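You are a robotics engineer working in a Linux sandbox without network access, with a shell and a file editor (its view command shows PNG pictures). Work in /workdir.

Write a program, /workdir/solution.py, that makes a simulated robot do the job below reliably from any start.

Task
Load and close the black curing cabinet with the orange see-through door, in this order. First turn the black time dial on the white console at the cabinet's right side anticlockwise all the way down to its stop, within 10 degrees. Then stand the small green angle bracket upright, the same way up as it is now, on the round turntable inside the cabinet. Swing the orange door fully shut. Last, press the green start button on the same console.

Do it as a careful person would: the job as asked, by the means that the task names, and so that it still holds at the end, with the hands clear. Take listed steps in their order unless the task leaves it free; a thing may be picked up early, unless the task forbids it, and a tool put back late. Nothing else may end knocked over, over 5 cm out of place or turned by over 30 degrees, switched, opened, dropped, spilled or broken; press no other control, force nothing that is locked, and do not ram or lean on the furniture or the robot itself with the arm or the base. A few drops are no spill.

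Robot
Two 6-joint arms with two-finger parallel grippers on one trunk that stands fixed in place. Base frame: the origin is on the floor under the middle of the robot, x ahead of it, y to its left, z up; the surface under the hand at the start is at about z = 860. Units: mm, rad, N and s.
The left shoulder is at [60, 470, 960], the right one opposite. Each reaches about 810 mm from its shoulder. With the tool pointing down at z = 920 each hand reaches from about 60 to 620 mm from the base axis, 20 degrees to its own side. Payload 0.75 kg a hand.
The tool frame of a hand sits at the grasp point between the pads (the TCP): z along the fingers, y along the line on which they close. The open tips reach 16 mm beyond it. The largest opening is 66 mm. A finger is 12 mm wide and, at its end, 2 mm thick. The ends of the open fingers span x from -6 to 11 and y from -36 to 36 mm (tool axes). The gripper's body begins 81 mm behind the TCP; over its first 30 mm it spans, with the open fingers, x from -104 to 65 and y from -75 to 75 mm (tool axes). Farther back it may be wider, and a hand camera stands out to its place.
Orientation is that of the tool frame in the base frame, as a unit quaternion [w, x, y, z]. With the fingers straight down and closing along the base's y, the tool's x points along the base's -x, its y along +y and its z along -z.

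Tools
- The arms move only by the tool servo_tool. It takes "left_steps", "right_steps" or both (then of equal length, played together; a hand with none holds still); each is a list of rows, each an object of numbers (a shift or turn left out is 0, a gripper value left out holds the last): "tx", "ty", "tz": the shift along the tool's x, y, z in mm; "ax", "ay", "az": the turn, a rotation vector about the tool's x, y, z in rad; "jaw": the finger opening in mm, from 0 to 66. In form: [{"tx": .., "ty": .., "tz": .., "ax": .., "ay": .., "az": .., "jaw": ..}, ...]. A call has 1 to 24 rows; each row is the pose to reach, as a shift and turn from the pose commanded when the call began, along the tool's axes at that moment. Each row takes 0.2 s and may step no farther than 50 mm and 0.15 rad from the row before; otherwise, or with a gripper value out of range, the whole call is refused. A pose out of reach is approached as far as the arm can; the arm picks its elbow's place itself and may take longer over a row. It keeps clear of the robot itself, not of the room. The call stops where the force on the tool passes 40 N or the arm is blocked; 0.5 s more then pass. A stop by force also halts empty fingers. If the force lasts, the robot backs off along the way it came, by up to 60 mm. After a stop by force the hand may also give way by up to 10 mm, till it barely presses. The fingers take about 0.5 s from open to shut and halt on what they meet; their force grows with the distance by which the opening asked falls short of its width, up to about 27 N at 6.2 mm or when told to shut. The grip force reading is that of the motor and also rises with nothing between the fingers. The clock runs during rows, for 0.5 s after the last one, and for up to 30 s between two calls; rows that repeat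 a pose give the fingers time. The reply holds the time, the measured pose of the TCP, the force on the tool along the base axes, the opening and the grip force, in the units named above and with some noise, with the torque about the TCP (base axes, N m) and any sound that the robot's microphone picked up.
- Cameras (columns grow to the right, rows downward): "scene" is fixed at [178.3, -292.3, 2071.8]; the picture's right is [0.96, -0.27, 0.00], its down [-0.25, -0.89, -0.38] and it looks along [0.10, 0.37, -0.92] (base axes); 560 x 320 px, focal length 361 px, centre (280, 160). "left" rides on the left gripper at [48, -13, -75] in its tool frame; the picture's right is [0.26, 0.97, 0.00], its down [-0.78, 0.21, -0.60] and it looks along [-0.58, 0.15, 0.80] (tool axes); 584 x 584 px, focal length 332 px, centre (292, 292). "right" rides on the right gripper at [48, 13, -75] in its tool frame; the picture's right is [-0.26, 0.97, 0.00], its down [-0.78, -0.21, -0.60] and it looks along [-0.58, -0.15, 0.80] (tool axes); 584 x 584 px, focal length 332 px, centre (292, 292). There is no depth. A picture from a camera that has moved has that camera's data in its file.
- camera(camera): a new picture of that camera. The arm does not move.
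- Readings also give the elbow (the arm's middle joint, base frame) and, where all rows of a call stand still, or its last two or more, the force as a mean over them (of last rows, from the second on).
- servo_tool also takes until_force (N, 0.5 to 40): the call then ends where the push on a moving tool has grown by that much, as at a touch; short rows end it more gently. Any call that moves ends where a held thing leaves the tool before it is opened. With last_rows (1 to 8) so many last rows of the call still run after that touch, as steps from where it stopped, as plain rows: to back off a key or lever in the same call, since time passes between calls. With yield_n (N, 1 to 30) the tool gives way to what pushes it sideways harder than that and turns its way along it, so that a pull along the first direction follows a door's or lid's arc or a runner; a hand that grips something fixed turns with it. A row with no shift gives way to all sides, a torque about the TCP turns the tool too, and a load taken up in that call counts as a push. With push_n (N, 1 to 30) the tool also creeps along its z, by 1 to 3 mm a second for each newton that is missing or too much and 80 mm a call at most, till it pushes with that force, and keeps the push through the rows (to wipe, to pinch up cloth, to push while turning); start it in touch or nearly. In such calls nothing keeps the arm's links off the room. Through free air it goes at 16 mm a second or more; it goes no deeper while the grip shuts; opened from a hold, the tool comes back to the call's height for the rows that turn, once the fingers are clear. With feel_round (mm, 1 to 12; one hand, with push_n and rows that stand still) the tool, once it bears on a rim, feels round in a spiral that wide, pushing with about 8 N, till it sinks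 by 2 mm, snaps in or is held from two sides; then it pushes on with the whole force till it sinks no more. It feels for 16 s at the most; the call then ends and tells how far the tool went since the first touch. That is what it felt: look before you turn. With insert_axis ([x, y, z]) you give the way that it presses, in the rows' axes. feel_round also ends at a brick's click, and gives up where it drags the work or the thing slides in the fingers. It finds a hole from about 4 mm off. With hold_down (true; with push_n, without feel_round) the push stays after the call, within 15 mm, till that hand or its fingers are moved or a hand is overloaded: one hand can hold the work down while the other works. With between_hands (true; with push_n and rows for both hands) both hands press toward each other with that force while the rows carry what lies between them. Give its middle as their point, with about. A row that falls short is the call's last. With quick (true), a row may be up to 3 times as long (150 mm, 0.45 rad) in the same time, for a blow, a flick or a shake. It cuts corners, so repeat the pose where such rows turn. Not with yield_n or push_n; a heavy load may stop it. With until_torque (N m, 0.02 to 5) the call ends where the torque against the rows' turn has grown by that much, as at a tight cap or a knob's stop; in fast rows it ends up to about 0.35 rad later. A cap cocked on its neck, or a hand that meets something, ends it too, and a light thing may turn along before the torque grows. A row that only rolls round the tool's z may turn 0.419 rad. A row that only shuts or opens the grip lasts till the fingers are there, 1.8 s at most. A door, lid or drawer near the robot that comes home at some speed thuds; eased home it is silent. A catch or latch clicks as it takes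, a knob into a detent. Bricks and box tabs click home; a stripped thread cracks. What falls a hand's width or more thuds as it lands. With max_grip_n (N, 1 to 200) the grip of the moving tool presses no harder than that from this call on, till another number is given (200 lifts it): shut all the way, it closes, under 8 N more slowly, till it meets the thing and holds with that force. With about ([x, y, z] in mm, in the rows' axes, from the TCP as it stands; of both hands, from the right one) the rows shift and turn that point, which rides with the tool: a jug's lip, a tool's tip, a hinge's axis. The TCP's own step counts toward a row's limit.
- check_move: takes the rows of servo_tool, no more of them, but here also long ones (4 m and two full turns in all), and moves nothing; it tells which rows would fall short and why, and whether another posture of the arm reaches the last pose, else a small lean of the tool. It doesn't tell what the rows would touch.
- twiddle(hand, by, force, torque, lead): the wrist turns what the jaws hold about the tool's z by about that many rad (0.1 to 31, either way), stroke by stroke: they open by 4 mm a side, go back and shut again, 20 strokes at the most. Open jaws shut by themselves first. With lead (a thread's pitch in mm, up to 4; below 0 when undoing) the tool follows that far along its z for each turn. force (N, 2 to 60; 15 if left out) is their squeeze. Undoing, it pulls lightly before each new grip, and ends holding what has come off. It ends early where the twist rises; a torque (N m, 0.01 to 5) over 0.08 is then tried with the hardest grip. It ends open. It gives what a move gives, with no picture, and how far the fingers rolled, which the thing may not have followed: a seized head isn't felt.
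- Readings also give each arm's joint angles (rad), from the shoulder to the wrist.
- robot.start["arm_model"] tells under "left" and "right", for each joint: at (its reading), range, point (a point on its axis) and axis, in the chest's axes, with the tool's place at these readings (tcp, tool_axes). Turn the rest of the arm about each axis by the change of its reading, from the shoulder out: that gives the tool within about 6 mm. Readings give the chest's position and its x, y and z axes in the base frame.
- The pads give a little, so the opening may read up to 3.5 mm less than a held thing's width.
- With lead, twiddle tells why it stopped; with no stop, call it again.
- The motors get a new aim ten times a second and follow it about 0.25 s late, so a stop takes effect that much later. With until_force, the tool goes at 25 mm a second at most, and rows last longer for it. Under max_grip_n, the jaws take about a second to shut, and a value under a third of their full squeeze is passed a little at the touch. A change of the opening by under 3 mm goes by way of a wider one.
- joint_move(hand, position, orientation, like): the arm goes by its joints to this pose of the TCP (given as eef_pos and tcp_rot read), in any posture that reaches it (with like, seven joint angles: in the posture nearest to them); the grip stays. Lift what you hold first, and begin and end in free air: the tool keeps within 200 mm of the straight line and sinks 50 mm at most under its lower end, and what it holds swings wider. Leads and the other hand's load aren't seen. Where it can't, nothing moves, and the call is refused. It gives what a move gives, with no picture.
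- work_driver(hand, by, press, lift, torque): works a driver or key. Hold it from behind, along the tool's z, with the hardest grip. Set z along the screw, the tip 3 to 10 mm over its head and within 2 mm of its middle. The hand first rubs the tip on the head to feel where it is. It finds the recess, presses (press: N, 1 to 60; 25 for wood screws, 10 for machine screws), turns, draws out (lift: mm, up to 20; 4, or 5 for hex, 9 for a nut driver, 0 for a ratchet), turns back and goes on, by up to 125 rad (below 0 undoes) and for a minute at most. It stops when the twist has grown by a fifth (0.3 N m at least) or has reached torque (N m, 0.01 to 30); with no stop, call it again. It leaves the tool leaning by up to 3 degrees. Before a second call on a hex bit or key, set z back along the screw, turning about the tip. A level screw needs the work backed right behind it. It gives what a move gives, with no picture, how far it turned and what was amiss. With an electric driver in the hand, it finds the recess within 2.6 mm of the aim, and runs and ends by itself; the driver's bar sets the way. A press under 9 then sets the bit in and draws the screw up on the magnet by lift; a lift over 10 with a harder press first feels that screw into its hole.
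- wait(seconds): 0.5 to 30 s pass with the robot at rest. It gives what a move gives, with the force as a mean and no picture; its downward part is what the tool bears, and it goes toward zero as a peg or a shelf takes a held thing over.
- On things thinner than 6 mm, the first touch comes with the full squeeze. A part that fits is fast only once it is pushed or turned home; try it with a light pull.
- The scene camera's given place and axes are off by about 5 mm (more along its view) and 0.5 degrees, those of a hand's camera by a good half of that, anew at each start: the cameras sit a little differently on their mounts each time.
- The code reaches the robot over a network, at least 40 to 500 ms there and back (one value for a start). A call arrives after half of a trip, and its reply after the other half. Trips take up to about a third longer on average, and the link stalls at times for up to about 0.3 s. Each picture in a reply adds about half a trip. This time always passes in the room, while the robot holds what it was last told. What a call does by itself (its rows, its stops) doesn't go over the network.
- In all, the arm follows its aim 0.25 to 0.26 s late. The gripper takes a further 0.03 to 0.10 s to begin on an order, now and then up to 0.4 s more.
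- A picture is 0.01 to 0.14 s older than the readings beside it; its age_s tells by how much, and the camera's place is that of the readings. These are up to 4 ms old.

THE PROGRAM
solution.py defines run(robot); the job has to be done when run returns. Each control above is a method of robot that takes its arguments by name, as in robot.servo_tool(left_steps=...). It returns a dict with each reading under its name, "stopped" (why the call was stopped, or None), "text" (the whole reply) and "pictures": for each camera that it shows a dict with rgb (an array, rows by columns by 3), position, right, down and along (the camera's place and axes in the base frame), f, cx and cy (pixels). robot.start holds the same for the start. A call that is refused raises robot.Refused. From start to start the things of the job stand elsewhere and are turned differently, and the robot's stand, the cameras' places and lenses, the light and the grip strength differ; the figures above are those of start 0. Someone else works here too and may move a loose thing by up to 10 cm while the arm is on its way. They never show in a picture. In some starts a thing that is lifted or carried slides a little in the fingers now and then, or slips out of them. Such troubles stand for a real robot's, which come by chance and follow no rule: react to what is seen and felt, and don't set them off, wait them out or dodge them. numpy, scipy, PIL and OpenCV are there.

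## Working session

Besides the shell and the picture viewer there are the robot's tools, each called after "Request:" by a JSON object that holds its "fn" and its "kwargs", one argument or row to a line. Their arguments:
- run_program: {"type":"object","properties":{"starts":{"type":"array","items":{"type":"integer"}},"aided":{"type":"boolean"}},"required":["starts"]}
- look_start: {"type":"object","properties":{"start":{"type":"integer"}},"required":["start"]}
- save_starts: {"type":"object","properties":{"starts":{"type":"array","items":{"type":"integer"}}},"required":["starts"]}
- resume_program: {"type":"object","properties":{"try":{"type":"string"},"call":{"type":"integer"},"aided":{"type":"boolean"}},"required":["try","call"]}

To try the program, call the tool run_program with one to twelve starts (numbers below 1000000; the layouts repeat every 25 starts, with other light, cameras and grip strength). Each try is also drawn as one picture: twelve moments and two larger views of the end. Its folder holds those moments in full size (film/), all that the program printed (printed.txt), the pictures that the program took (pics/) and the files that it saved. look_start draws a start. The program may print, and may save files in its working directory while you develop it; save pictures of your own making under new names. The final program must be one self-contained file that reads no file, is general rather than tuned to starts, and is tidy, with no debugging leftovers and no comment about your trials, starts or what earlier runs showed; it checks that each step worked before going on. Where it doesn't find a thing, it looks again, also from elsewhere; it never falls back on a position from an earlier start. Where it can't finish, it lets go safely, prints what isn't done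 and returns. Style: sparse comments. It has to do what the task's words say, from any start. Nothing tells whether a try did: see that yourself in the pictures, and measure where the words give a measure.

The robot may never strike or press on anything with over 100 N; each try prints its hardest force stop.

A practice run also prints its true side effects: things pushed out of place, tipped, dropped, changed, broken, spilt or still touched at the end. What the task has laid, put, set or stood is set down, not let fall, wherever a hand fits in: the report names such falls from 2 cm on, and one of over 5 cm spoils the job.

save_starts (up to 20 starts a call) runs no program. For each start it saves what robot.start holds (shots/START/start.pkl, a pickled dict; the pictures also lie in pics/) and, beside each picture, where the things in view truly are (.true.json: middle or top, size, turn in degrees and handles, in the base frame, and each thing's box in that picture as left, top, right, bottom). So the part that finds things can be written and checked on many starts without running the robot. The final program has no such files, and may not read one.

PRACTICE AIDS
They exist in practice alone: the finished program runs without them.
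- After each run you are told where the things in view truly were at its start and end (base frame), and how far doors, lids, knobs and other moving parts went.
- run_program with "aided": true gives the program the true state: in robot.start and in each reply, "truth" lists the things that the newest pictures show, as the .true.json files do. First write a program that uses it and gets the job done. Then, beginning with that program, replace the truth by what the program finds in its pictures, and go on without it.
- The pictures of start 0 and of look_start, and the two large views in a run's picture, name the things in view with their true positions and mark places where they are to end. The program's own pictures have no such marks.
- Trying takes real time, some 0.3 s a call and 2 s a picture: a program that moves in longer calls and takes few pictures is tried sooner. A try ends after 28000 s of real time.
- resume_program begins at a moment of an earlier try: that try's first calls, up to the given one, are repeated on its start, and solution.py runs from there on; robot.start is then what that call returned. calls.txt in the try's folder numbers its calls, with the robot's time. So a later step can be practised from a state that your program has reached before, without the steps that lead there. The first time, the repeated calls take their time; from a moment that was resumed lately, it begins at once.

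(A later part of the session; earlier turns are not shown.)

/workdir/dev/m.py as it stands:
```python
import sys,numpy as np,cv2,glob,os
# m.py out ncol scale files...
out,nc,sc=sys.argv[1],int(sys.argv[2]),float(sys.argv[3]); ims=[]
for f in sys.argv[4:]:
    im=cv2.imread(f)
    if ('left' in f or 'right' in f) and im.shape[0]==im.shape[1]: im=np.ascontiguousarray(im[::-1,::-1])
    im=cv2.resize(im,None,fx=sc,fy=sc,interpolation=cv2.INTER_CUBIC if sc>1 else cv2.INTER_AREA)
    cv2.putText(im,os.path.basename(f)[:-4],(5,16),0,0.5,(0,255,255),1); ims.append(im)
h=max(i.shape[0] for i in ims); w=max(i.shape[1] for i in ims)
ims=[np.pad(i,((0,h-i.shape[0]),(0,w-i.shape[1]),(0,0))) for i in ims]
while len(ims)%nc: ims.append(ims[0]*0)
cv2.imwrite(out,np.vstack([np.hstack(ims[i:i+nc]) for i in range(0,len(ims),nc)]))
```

View /tmp/a.png

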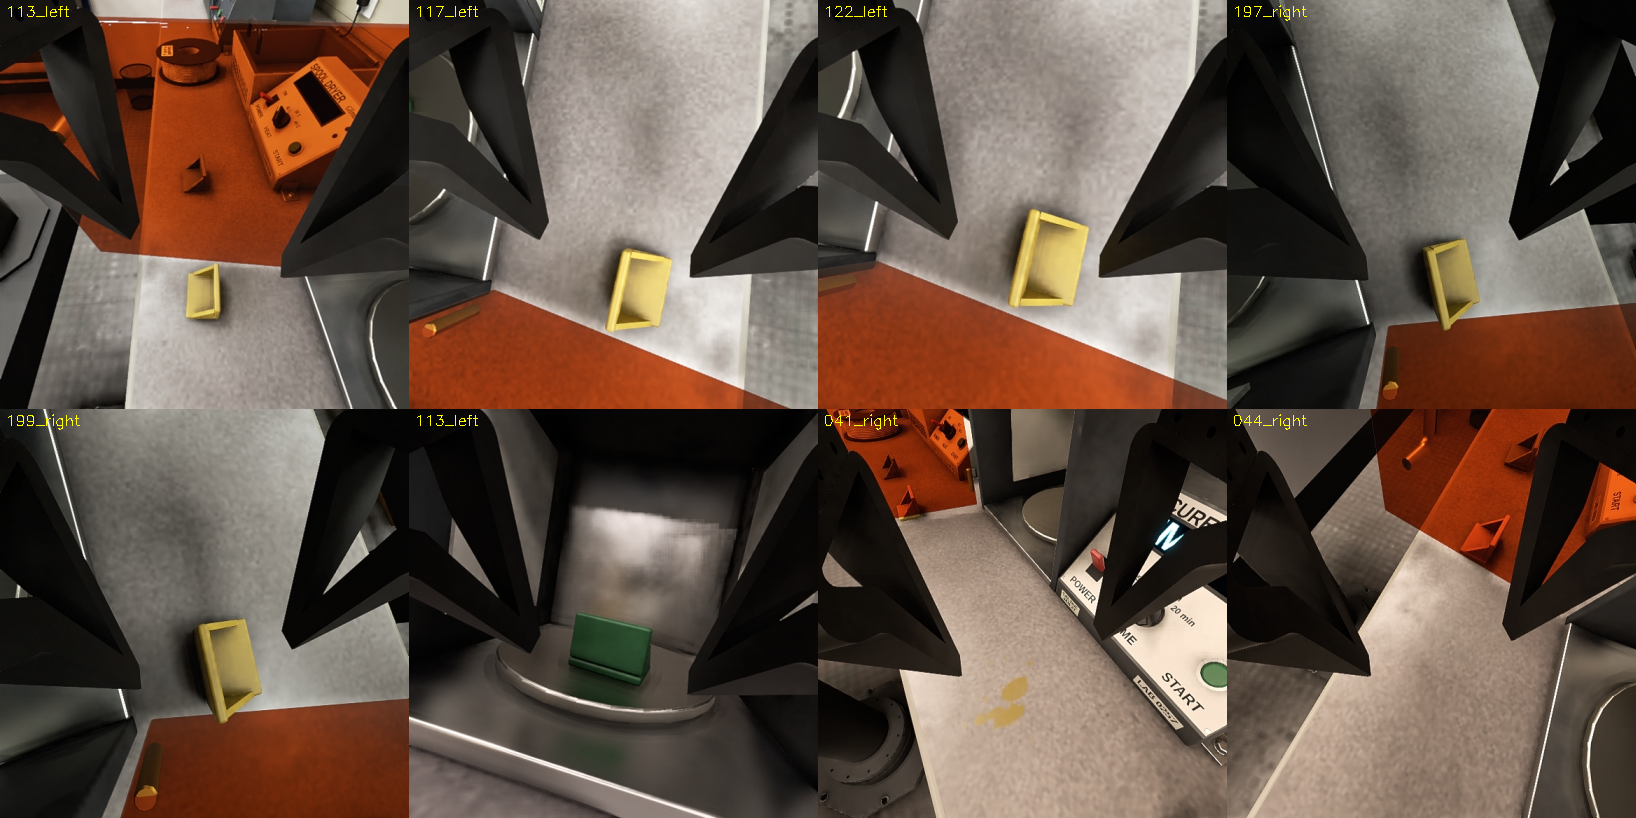

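```bash
cd /workdir; ls runs/009_start6/pics/*.png | tail -9; tail -22 runs/009_start6/log.txt | cut -c1-140; grep -A9 check_hold runs/009_start4/log.txt | head -9 | cut -c1-140;  python dev/m.py /tmp/a.png 4 0.7 $(ls runs/009_start6/pics/*.png | tail -8)
```

```text
runs/009_start6/pics/035_right.png
runs/009_start6/pics/038_right.png
runs/009_start6/pics/039_scene.png
runs/009_start6/pics/041_right.png
runs/009_start6/pics/044_right.png
runs/009_start6/pics/047_right.png
runs/009_start6/pics/049_right.png
runs/009_start6/pics/052_right.png
runs/009_start6/pics/056_right.png
follow [0.0s] #27 r t48.1 tcp[-45.   3. 190.] e[0.2 1.1 0.7] 0.7d F[-13  -4  -5] w66.3 q[ 31  14 153 -22  99  44]  
view [0.1s] #28 right share0.80 dm[ 5.2  5.1 -6.1]
learn [0.1s] True cab[ 584.5 -357.3  857.3] h0.2 tilt0.0 off[-0.8  0.1  0.2  2.8  1.9  4.4] res[-0.7  0.1 -0.6]
read_console [0.2s] -49.9 hidden0.06
turn_dial [1.2s] DONE #28
follow [0.0s] #29 r t53.3 tcp[-161.  126.  317.] e[-3.2 -1.1 -1.1] 0.5d F[ 3 -1  6] w66.3 q[  36   18  103   50  174 -113]  
view [0.1s] #30 right share0.80 dm[ 5.2  5.1 -6.1]
measure_door [0.2s] 100.5
follow [0.0s] #32 r t56.9 tcp[-131.   -9.  149.] e[-0.8 -0.   2.7] 0.3d F[15  4  4] w66.3 q[  26   17  154    0  144 -107]  
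view [0.1s] #33 right share0.80 dm[ 5.2  5.1 -6.1]
follow [0.0s] #34 r t60.7 tcp[-145.  220.  142.] e[-0.3 -1.3 -1.9] 0.3d F[-12 -13  -3] w66.3 q[  82   56   98  -26  165 -143]  
view [0.1s] #35 right share0.83 dm[ 5.2  5.1 -5.8]
follow [0.0s] #36 r t66.5 tcp[-76. 190. 237.] e[-0.6  1.1  0.3] 0.6d F[16 15  9] w66.3 q[ 67  32 110 -21 124  45]  
view [0.1s] #37 right share0.83 dm[ 5.2  5.1 -5.8]
follow [0.0s] #38 r t71.5 tcp[-101. -226.  141.] e[ 4.1 -0.1 -3. ] 0.5d F[-13   2  -4] w66.3 q[-21  45 116 -12 176 -46]  
view [0.1s] #39 right share0.95 dm[ 5.2  5.1 -6.1]
follow [0.0s] #40 r t74.8 tcp[-138. -448.  146.] e[-0.7 -2.2 -0.2] 0.4d F[-17  13  -6] w66.3 q[-71  57  92  -1 164   0]  
view [0.0s] #41 right share0.95 dm[ 5.2  5.1 -6.1]
follow [0.0s] #43 r t84.8 tcp[-338.  385.  268.] e[-0.3 -0.1 -1. ] 0.1d F[ -4 -19 -10] w66.3 q[136  42  85 -41 154  85]  
view [0.0s] #44 right share0.95 dm[ 5.2  5.1 -6.1]
  !load_bracket: Trouble the green bracket was not found standing upright
follow [0.0s] #45 r t90.4 tcp[-334. -109.  356.] e[ 1.8  3.2 -3.3] 0.3d F[7 1 9] w66.3 q[  2 -50 151  -1 199   2]  
check_hold [0.0s] 0.17475653058551266 [ 85.9 219.7  34.3] h179.6 tilt1.0
follow [0.0s] #48 r t77.2 tcp[ 80. 220.  48.] e[-0.8 -0.5 -3.9] 0.4d F[6 5 6] w49.3 q[ 76  85  95 -76  83 115]  
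follow [0.0s] #49 r t78.1 tcp[ 80. 219.  45.] e[-0.5 -0.9 -1.1] 0.5d F[-2 -2  6] w49.3 q[ 76  86  95 -77  83 115]  
grip [0.0s] #50 r 66.0 -> 66.0 F0.0
follow [0.0s] #51 r t81.2 tcp[ 14. 221.  67.] e[0.9 1.  4. ] 0.4d F[16 18 -3] w66.0 q[ 86  65 126 -87  82 134]  
grip [0.0s] #52 r 66.0 -> 66.0 F0.1
view [0.1s] #53 right share0.87 dm[-2.2  3.1 -1.4]
find_bracket [0.1s] green [ 56.4 226.3  21.8] h-57.3 tilt0.1 miss1.48
load_bracket [1.5s] DONE #53
```

View /tmp/a.png

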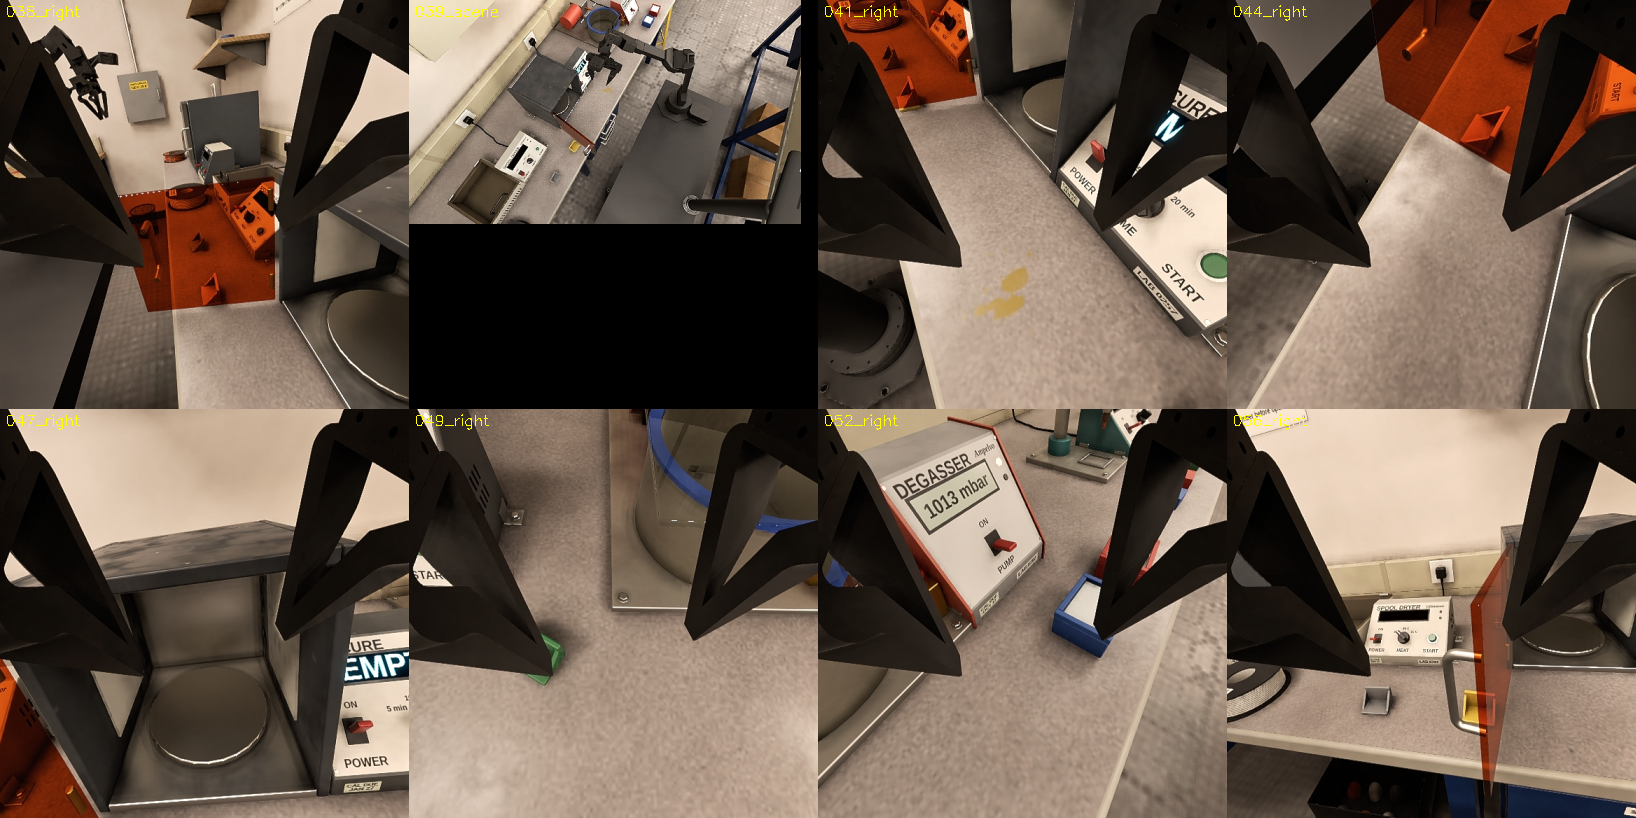

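```bash
cd /workdir; ls; wc -l src/*.py; cat src/a_geometry.py; cat src/b_vision.py
```

```text
dev
pics
runs
shots
solution.py
src
start0
  162 src/a_geometry.py
  292 src/b_vision.py
  229 src/c_arm.py
  180 src/d_cell.py
  388 src/e_job.py
 1251 total
"""Sets the curing cabinet's dial, loads the green bracket, shuts the door and starts the cure.

Places are 4x4 poses in the cabinet's frame: its origin is on the bench under the dial's pivot, x points
into the cabinet, y to its left and z up. The console's face serves as a target on which each arm learns
where the cabinet stands and how far its joints are from their readings.
"""
from collections import namedtuple
from contextlib import contextmanager, suppress
from itertools import product

import cv2
import numpy as np
from scipy.ndimage import map_coordinates
from scipy.optimize import least_squares
from scipy.spatial.transform import Rotation

DEG = np.pi / 180
X, Y, Z = 0, 1, 2


class Trouble(Exception):
    """A step did not go as planned."""


def spin(axis, angle):
    angle = np.asarray(angle, float)
    pose = np.tile(np.eye(4), angle.shape + (1, 1))
    i, j = (axis + 1) % 3, (axis + 2) % 3
    pose[..., i, i] = pose[..., j, j] = np.cos(angle)
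    pose[..., j, i] = np.sin(angle)
    pose[..., i, j] = -np.sin(angle)
    return pose


def shift(x, y, z):
    offset = np.stack(np.broadcast_arrays(x, y, z), -1)
    pose = np.tile(np.eye(4), offset.shape[:-1] + (1, 1))
    pose[..., :3, 3] = offset
    return pose


def pose_of(turn, place=(0, 0, 0)):
    pose = shift(*place)
    pose[:3, :3] = Rotation.from_rotvec(turn).as_matrix()
    return pose


def turn_of(pose):
    return Rotation.from_matrix(pose[..., :3, :3]).as_rotvec()


def nudge(pose, change):
    """Turns a pose about its own origin and shifts it, both in the outer frame's axes."""
    moved = pose_of(change[:3]) @ pose
    moved[:3, 3] = pose[:3, 3] + change[3:]
    return moved


def difference(pose, other):
    return np.r_[turn_of(pose @ inv(other)), pose[:3, 3] - other[:3, 3]]


def apply(pose, points):
    points = np.asarray(points, float)
    if points.ndim == 1:
        return pose[..., :3, :3] @ points + pose[..., :3, 3]
    return points @ np.swapaxes(pose[..., :3, :3], -1, -2) + pose[..., None, :3, 3]


def pointing(yaw, pitch, roll=0.0):
    """A tool whose fingers point along the compass direction yaw, pitch below level."""
    return spin(Z, yaw) @ spin(Y, np.pi / 2 + np.asarray(pitch)) @ spin(Z, roll)


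def between(first, last):
    change = difference(last, first)
    count = int(max(norm(change[3:]) / 8, norm(change[:3]) / 0.05)) + 2
    return np.array([nudge(first, change * part) for part in np.linspace(0, 1, count)])


def heading_of(pose):
    return np.arctan2(pose[..., 1, 0], pose[..., 0, 0])


def wrap(angle):
    return (angle + np.pi) % (2 * np.pi) - np.pi


def block(low, high, pose=np.eye(4)):
    low, high = np.array(low, float), np.array(high, float)
    return inv(pose @ shift(*(low + high) / 2)), (high - low) / 2


def distance(points, blocks):
    into, half = (np.array(column, np.float32) for column in zip(*blocks))
    local = into[:, :3, :3] @ points.reshape(-1, 3).T.astype(np.float32) + into[:, :3, 3:]
    outside = np.maximum(np.abs(local) - half[..., None], 0)
    return np.sqrt((outside * outside).sum(1).min(0)).reshape(points.shape[:-1])


inv, norm = np.linalg.inv, np.linalg.norm

BENCH_HEIGHT = 860.0
BENCH_EDGE = -232.0

# The console's face: origin at the dial's pivot, x to the right, y up the slope, z out of the face.
PANEL = shift(0, 0, 58) @ spin(Z, -90 * DEG) @ spin(X, 48 * DEG)
FACE = (-97.0, 97.0, -38.0, 92.3)
DISPLAY = (-77.9, 53.7, 42.7, 75.4)
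SWITCH_PLATE = (-77.4, -57.7, -11.9, 11.9)
BUTTON = np.array([67.6, 0.0, 7.5])
RIB_TOP = 25.0
DIAL_STOP = -50 * DEG

PLATE = np.array([88.0, 220.0, 22.0])
HINGE = np.array([-36.0, 338.0, 0.0])
DOOR_WIDTH, DOOR_BOTTOM, DOOR_TOP = 236.0, 13.0, 249.0

# A bracket: origin under its middle, x toward its upright leg, y along its length.
BRACKET = np.array([(x, y, z) for y in (-24.6, 24.6) for x, z in
                    ((-17.6, 0.4), (17.6, 0.4), (17.6, 35.6), (13.2, 35.6), (-17.6, 4.8))])

SUPPORTS = [block((-900, -1500, -200), (900, 1500, 0)),
            block((-27, 100, 0), (205, 340, 12)),
            block((3, 135, 0), (173, 305, 22))]
FURNITURE = [block((-28, 100, 0), (205, 114, 250)),
             block((-28, 326, 0), (205, 340, 250)),
             block((-28, 100, 238), (205, 340, 250)),
             block((190, 100, 0), (205, 340, 250)),
             block((-100, -41, -60), (100, 95, 0), PANEL),
             block((-28, -112, 0), (130, 100, 28)),
             block((62, -100, 0), (130, 100, 130)),
             block((-78, -12, 0), (-57, 18, 24), PANEL),
             block((-36, -1500, 0), (400, -236, 12)),
             block((-18, -412, 0), (195, -304, 150)),
             block((12, -440, 0), (170, -277, 150)),
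             block((38, -465, 0), (400, -252, 150)),
             block((-48, -1500, 0), (400, -430, 170)),
             block((-35, 390, 0), (400, 1500, 135)),
             block((-20, -1500, 560), (400, 1500, 900)),
             block((240, -1500, 0), (400, 1500, 900))]
CONTROLS = [block((-15, -15, 0), (15, 15, RIB_TOP), PANEL), block((56, -12, 0), (80, 12, 8), PANEL)]


def door_pose(angle):
    """The door's outer face lies in x = 0 of this pose and runs from the hinge along -y."""
    return shift(*HINGE) @ spin(Z, -np.asarray(angle))


DOOR = [block((0, -DOOR_WIDTH - 1, 0), (6, 0, DOOR_TOP)), block((-43, -213, 76), (0, -199, 186))]


def door_blocks(angle):
    return [(into @ inv(door_pose(angle)), half) for into, half in DOOR]


def bracket_block(pose):
    return block((-18, -25, 0), (18, 25, 36), pose)


def in_cabinet(place):
    return place[X] > -50 and 112 < place[Y] < 328


def outline(left, right, bottom, top, counts, bright_side, height):
    """Rows of x, y, outward normal, the normal's bright side and the edge's low and high z."""
    rows = []
    for part in np.linspace(0.06, 0.94, counts[0]):
        x = left + part * (right - left)
        rows += [(x, bottom, 0, -1), (x, top, 0, 1)]
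    for part in np.linspace(0.06, 0.94, counts[1]):
        y = bottom + part * (top - bottom)
        rows += [(left, y, -1, 0), (right, y, 1, 0)]
    return [row + (bright_side, 0, height) for row in rows]


def ring(x, radius, count, low, high):
    return [(x + radius * np.cos(a), radius * np.sin(a), np.cos(a), np.sin(a), 1, low, high)
            for a in np.arange(count) * 2 * np.pi / count]


CONSOLE_EDGES = np.array(outline(*FACE, (36, 24), -1, 0) + outline(*DISPLAY, (28, 8), 1, 0.2)
                         + outline(*SWITCH_PLATE, (5, 5), 1, 0.7) + ring(0, 13.65, 24, 0, 7.9)
                         + ring(BUTTON[X], 9, 16, 1.2, 7.1))

MASK_INSET = 0.8

# A finger at +y, measured from its inner face: its silhouette's edges with their outward sides, and its hull.
FINGER_EDGES = (((9.1, 2.7, 15.4), (15.3, 15.6, -15), (1, 0, 0.2), 12),
                ((9.1, -0.2, 15.4), (-0.3, -0.2, 15.4), (0, 0, 1), 6),
                ((-0.3, -0.2, 15.4), (-11.5, 2.9, -15), (-1, 0, 0.2), 12))
FINGER_HULL = np.array([(x, y, z) for z, xs, ys in ((15.6, (-0.5, 9.3), (-0.3, 3)), (-15, (-11.5, 15.5), (-0.3, 16)),
                                                    (-48, (-24, 23), (-0.3, 32)), (-66, (-26, 21), (-0.3, 32)))
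                        for x in xs for y in ys])


def on_finger(points, jaw, side):
    return (np.asarray(points, float) + (0, jaw / 2, 0)) * (1, side, 1)


def console_edges(eye):
    flat, normal = CONSOLE_EDGES[:, :2], CONSOLE_EDGES[:, 2:4]
    faces_away = ((flat - eye[:2]) * normal).sum(1) > 0
    zero = np.zeros(len(flat))
    return (np.c_[flat, np.where(faces_away, CONSOLE_EDGES[:, 6], CONSOLE_EDGES[:, 5])],
            np.c_[-normal[:, 1], normal[:, 0], zero], np.c_[normal * CONSOLE_EDGES[:, 4:5], zero])


def finger_edges(jaw):
    rows = []
    for side, (first, last, outward, count) in product((1, -1), FINGER_EDGES):
        first, last = on_finger(first, jaw, side), on_finger(last, jaw, side)
        rows += [(first + part * (last - first), (last - first) / norm(last - first), outward)
                 for part in np.linspace(0.12, 0.88, count)]
    return tuple(np.array(column, float) for column in zip(*rows))


def camera_pose(picture):
    axes = np.c_[picture["right"], picture["down"], picture["along"]]
    return pose_of(Rotation.from_matrix(axes).as_rotvec(), picture["position"])


def tint(rgb, name):
    """How strongly each pixel has a colour; 1 is just enough."""
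    red, green, blue = np.moveaxis(np.log(cv2.GaussianBlur(rgb.astype(np.float32), (0, 0), 0.8) + 2), -1, 0)
    if name == "green":
        return (green - np.maximum(red, blue)) / 0.19
    if name == "yellow":
        return (green - blue) / 0.47 * (red > green - 0.05) * (red < green + 0.4)
    if name == "orange":
        return np.minimum((red - green) / 0.55, (red - blue) / 0.85)
    return np.minimum((blue - red) / 0.17, (green - red) / 0.14) * (abs(blue - green - 0.14) < 0.19) * (blue > 4.9)


def same_text(one, other):
    both = ~np.isnan(one + other)
    return np.corrcoef(one[both], other[both])[0, 1] > 0.72


class View:
    """A picture with its camera's pose; blind marks what the fingers hide."""

    def __init__(self, picture, pose):
        self.rgb = np.ascontiguousarray(picture["rgb"])
        self.pose = pose
        self.focal = picture["f"]
        self.centre = np.array([picture["cx"], picture["cy"]]) - 0.5
        self.blind = np.zeros(self.rgb.shape[:2], np.uint8)

    def project(self, points, pose=None):
        seen = apply(inv(self.pose if pose is None else pose), points)
        return seen[..., :2] / np.maximum(seen[..., 2:], 5) * self.focal + self.centre

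    def at_height(self, pixel, height):
        ray = self.pose[:3, :3] @ np.r_[(pixel - self.centre) / self.focal, 1]
        return self.pose[:3, 3] + ray * (height - self.pose[Z, 3]) / min(ray[Z], -1e-3)

    def scale_at(self, point):
        return self.focal / max(apply(inv(self.pose), point)[Z], 5)

    def cover(self, pixels):
        mask = np.zeros_like(self.blind)
        cv2.fillConvexPoly(mask, cv2.convexHull(np.round(np.clip(pixels, -2e4, 2e4)).astype(np.int32)), 1)
        return mask

    def hide_fingers(self, mount, jaw):
        hidden = sum(self.cover(self.project(on_finger(FINGER_HULL, jaw, side), mount)) for side in (1, -1))
        self.blind = cv2.dilate(hidden, np.ones((9, 9), np.uint8))

    def sample(self, image, pixels, outside=np.nan):
        return map_coordinates(image, [pixels[..., 1], pixels[..., 0]], order=1, cval=outside)

    def shows(self, pixels):
        return self.sample(self.blind.astype(np.float32), pixels, 1.0) < 0.01

    def blobs(self, mask, gap=3):
        mask = cv2.morphologyEx(mask.astype(np.uint8), cv2.MORPH_CLOSE, np.ones((gap, gap), np.uint8))
        count, labels, stats, middles = cv2.connectedComponentsWithStats(mask)
        return [(stats[i, cv2.CC_STAT_AREA], middles[i], labels == i) for i in range(1, count)
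                if stats[i, cv2.CC_STAT_AREA] >= 12]

    def find_steps(self, grey, pixels, normals, reach):
        """The strongest dark-to-bright step along each normal: its offset and its height."""
        wide = 3 if reach < 5 else 5
        along = np.arange(-2 * reach - wide, 2 * reach + wide + 1) / 2
        profile = self.sample(grey, pixels[:, None] + normals[:, None] * along[:, None])
        total = np.cumsum(np.nan_to_num(profile), 1)
        step = (total[:, 2 * wide:] - 2 * total[:, wide:-wide] + total[:, :-2 * wide]) / wide
        along = along[wide:-wide] + 0.25
        best = np.clip((step * (1 - 0.3 * (along / reach) ** 2)).argmax(1), 1, len(along) - 2)
        before, peak, after = (step[np.arange(len(best)), best + k] for k in (-1, 0, 1))
        fine = np.clip((before - after) / (2 * np.minimum(before - 2 * peak + after, -1e-6)), -1, 1)
        return along[best] + fine / 2, np.where(np.isnan(profile).any(1), 0, peak)

    def fit_edges(self, grey, edges, pose, spread):
        """Refines a camera pose on a model's edges. Gives it with its information, hits and visible edges."""
        first, prior = pose, np.diag(1 / np.square(spread))
        for reach in (22, 12, 6, 3, 2):
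            points, tangents, bright = edges(pose[:3, 3])
            pixels = self.project(points, pose)
            normals = (self.project(points + tangents, pose) - pixels)[:, ::-1] * (-1, 1)
            normals /= norm(normals, axis=1, keepdims=True) + 1e-9
            normals *= np.sign(((self.project(points + bright, pose) - pixels) * normals).sum(1, keepdims=True))
            offset, height = self.find_steps(grey, pixels, normals, reach)
            found = pixels + normals * offset[:, None]
            usable = (height > 25) & self.shows(found)
            for count in range(7):
                miss = ((self.project(points, pose) - found) * normals).sum(1)
                seen = apply(inv(pose), points)
                depth = np.maximum(seen[:, 2:], 5)
                slope = np.c_[normals, -(normals * seen[:, :2]).sum(1) / depth[:, 0]] * self.focal / depth
                slope = slope @ pose[:3, :3].T
                jacobian = np.c_[np.cross(slope, points - pose[:3, 3]), -slope]
                scale = max(reach / 3 * 0.75 ** count, 0.4)
                weight = usable / (1 + (miss / scale) ** 2) ** 2 / scale ** 2
                information = jacobian.T @ (jacobian * weight[:, None]) + prior
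                pull = jacobian.T @ (weight * miss) + prior @ difference(pose, first)
                pose = nudge(pose, -np.linalg.solve(information, pull))
        return pose, information, (usable & (abs(miss) < 1)).sum(), self.shows(pixels).sum()

    def fit_mount(self, mount, jaw):
        """The camera's pose on the tool as the fingertips show it, and the share of their edges seen."""
        grey = cv2.GaussianBlur(np.minimum(self.rgb.max(2), 110).astype(np.float32), (0, 0), 0.6)
        edges = finger_edges(jaw)
        fits = [self.fit_edges(grey, lambda eye: edges, nudge(mount, np.array([0, 0, 0, x, y, 0])),
                               [1e-4] * 3 + [4] * 3) for x, y in ((0, 0), (3, 3), (3, -3), (-3, 3), (-3, -3))]
        pose, _, hits, _ = max(fits, key=lambda fit: fit[2])
        return pose, hits / len(edges[0])

    def fit_console(self):
        """The camera's pose before the console's face and its covariance, or None."""
        grey = cv2.GaussianBlur(self.rgb.min(2).astype(np.float32), (0, 0), 0.6)
        expected = inv(PANEL) @ self.pose
        best = None
        for x, y in sorted(product(range(-48, 49, 16), range(-32, 33, 16)), key=norm):
            fit = self.fit_edges(grey, console_edges, shift(x, y, 0) @ expected, [0.06] * 3 + [30] * 3)
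            if best is None or fit[2] > best[2]:
                best = fit
            if best[2] > max(0.75 * best[3], 100):
                break
        pose, information, hits, visible = best
        if hits < max(0.6 * visible, 90) or norm(difference(pose, expected)[:3]) > 0.25:
            return None
        return pose, inv(information)

    def display_places(self):
        """Where a lit display may be, likeliest first."""
        height = apply(PANEL, (0, 59, 0))[Z]
        found = []
        for area, middle, _ in self.blobs(tint(self.rgb, "cyan") > 1, gap=max(3, self.rgb.shape[0] // 50)):
            place = self.at_height(middle, height)
            size = area / self.scale_at(place) ** 2
            if 150 < size < 6000:
                found.append((size, place))
        return [place for _, place in sorted(found, key=lambda item: -item[0])]

    def dial_angle(self):
        """The white pointer's angle, clockwise from up, or None."""
        angles = np.arange(-180, 180) * DEG
        along = np.linspace(4.5, 11.5, 6)
        poses = PANEL @ spin(Z, -angles)

        def shade(x, y):
            pixels = self.project(apply(poses, np.c_[np.full(6, x), y, np.full(6, RIB_TOP)]))
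            return np.where(self.shows(pixels), self.sample(grey, pixels), np.nan).mean(1)

        grey = self.rgb.min(2).astype(np.float32)
        dark = np.max([shade(-2.9, along), shade(2.9, along), shade(0, 3 - along)], axis=0)
        contrast = np.nan_to_num(shade(0, along) - dark)
        if contrast.max() < 35:
            return None
        strong = np.maximum(contrast - 0.6 * contrast.max(), 0)
        return np.angle((strong * np.exp(1j * angles)).sum())

    def display(self):
        """The display as seen from straight ahead, one pixel a millimetre, and NaN where it is hidden."""
        x, y = np.meshgrid(np.arange(DISPLAY[0] + 2, DISPLAY[1] - 2), np.arange(DISPLAY[3] - 2, DISPLAY[2] + 2, -1))
        pixels = self.project(apply(PANEL, np.dstack([x, y, np.zeros_like(x)])))
        return np.where(self.shows(pixels), self.sample(self.rgb[..., 1].astype(np.float32), pixels), np.nan)

    def door_angle(self):
        """The angle at which the door covers the orange pixels best, or None."""
        vote = np.where(self.blind, 0, np.where(tint(self.rgb, "orange") > 1, 1, -1))
        leaf = list(product((0, 6), np.linspace(0, -DOOR_WIDTH, 12), np.linspace(DOOR_BOTTOM, DOOR_TOP, 12)))
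        angles = np.arange(-3, 110, 0.5) * DEG
        scores = []
        for points in apply(door_pose(angles), leaf):
            points = points[apply(inv(self.pose), points)[:, Z] > 25]
            scores.append(vote[self.cover(self.project(points)) > 0].sum() if len(points) else 0)
        return angles[np.argmax(scores)] if max(scores) > 2000 else None

    def bracket_places(self, colour):
        """Places of bracket-sized patches on the bench or in the cabinet, biggest first."""
        found = []
        for area, middle, _ in self.blobs(tint(self.rgb, colour) > 1):
            place = self.at_height(middle, 16)
            if in_cabinet(place):
                place = self.at_height(middle, PLATE[Z] + 16)
            size = area / self.scale_at(place) ** 2
            on_bench = BENCH_EDGE - 30 < place[X] < -25 or (place[X] < 60 and -230 < place[Y] < -125)
            if 450 < size < 5000 and (on_bench and abs(place[Y]) < 700 or in_cabinet(place) and place[X] < 200):
                found.append((size, place))
        return [place for _, place in sorted(found, key=lambda item: -item[0])]

    def bracket_outline(self, colour, place, within):
        """Points on the unhidden convex outline of the patch nearest to a place, or None."""
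        strength, scale, pixel = tint(self.rgb, colour), self.scale_at(place), self.project(place)
        near = [(norm(middle - pixel), patch) for area, middle, patch in self.blobs(strength > 1)
                if area > 450 * scale ** 2 and norm(middle - pixel) < within * scale]
        if not near:
            return None
        _, patch = min(near, key=lambda item: item[0])
        pieces = self.blobs(patch & (strength > 0.48 * np.median(strength[patch])))
        patch = np.any([piece for area, _, piece in pieces if area > 15 * scale ** 2], axis=0).astype(np.uint8)
        corners = cv2.convexHull(cv2.findNonZero(patch))[:, 0].astype(float)
        corners = np.vstack([corners, corners[:1]])
        run = np.r_[0, np.cumsum(norm(np.diff(corners, axis=0), axis=1))]
        stops = np.linspace(0, run[-1], 80, endpoint=False)
        points = np.c_[np.interp(stops, run, corners[:, 0]), np.interp(stops, run, corners[:, 1])]
        hidden = cv2.dilate(self.blind, np.ones((5, 5), np.uint8), borderValue=1).astype(np.float32)
        gap = cv2.distanceTransform(1 - patch, cv2.DIST_L2, 3)
        points = points[(self.sample(hidden, points, 1.0) < 0.01) & (self.sample(gap, points) < 3 * scale)]
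        return points if len(points) > 30 else None

    def fit_bracket(self, points, pose, spread):
        """Fits a bracket's silhouette, free by spread along its own axes. Gives the pose and the miss in mm."""
        scale = self.scale_at(pose[:3, 3])
        middle = shift(0, 0, 16)

        def moved(change):
            return pose @ middle @ pose_of(change[:3], change[3:]) @ inv(middle)

        def misses(values):
            corners = self.project(apply(moved(values[:6] * spread), BRACKET))
            hull = corners[cv2.convexHull(corners.astype(np.float32), returnPoints=False)[:, 0]]
            normals = (np.roll(hull, -1, 0) - hull)[:, ::-1] * (1, -1)
            normals /= norm(normals, axis=1, keepdims=True) + 1e-9
            outside = ((points @ normals.T - (hull * normals).sum(1)).max(1) + MASK_INSET * (1 + values[6])) / scale
            return np.r_[0.6 * outside / (1 + outside ** 2) ** 0.25, values]

        fit = least_squares(misses, np.zeros(7), max_nfev=25, ftol=1e-3, diff_step=1e-3)
        return moved(fit.x[:6] * spread), np.sqrt(2 * fit.cost / len(points)) / 0.6

    def find_bracket(self, colour, place, within):
        """The best fitting pose of a bracket that rests near a place and its miss, or None."""
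        points = self.bracket_outline(colour, place, within)
        if points is None:
            return None
        floor = place[Z] - 16
        x, y, _ = self.at_height((points.min(0) + points.max(0)) / 2, place[Z])
        spread = np.array([0.005, 0.005, 0.6, 25, 25, 1])
        fits = [self.fit_bracket(points, shift(x, y, floor) @ spin(Z, heading), spread)
                for heading in np.arange(12) * 30 * DEG]
        return min(fits, key=lambda fit: fit[1])
```

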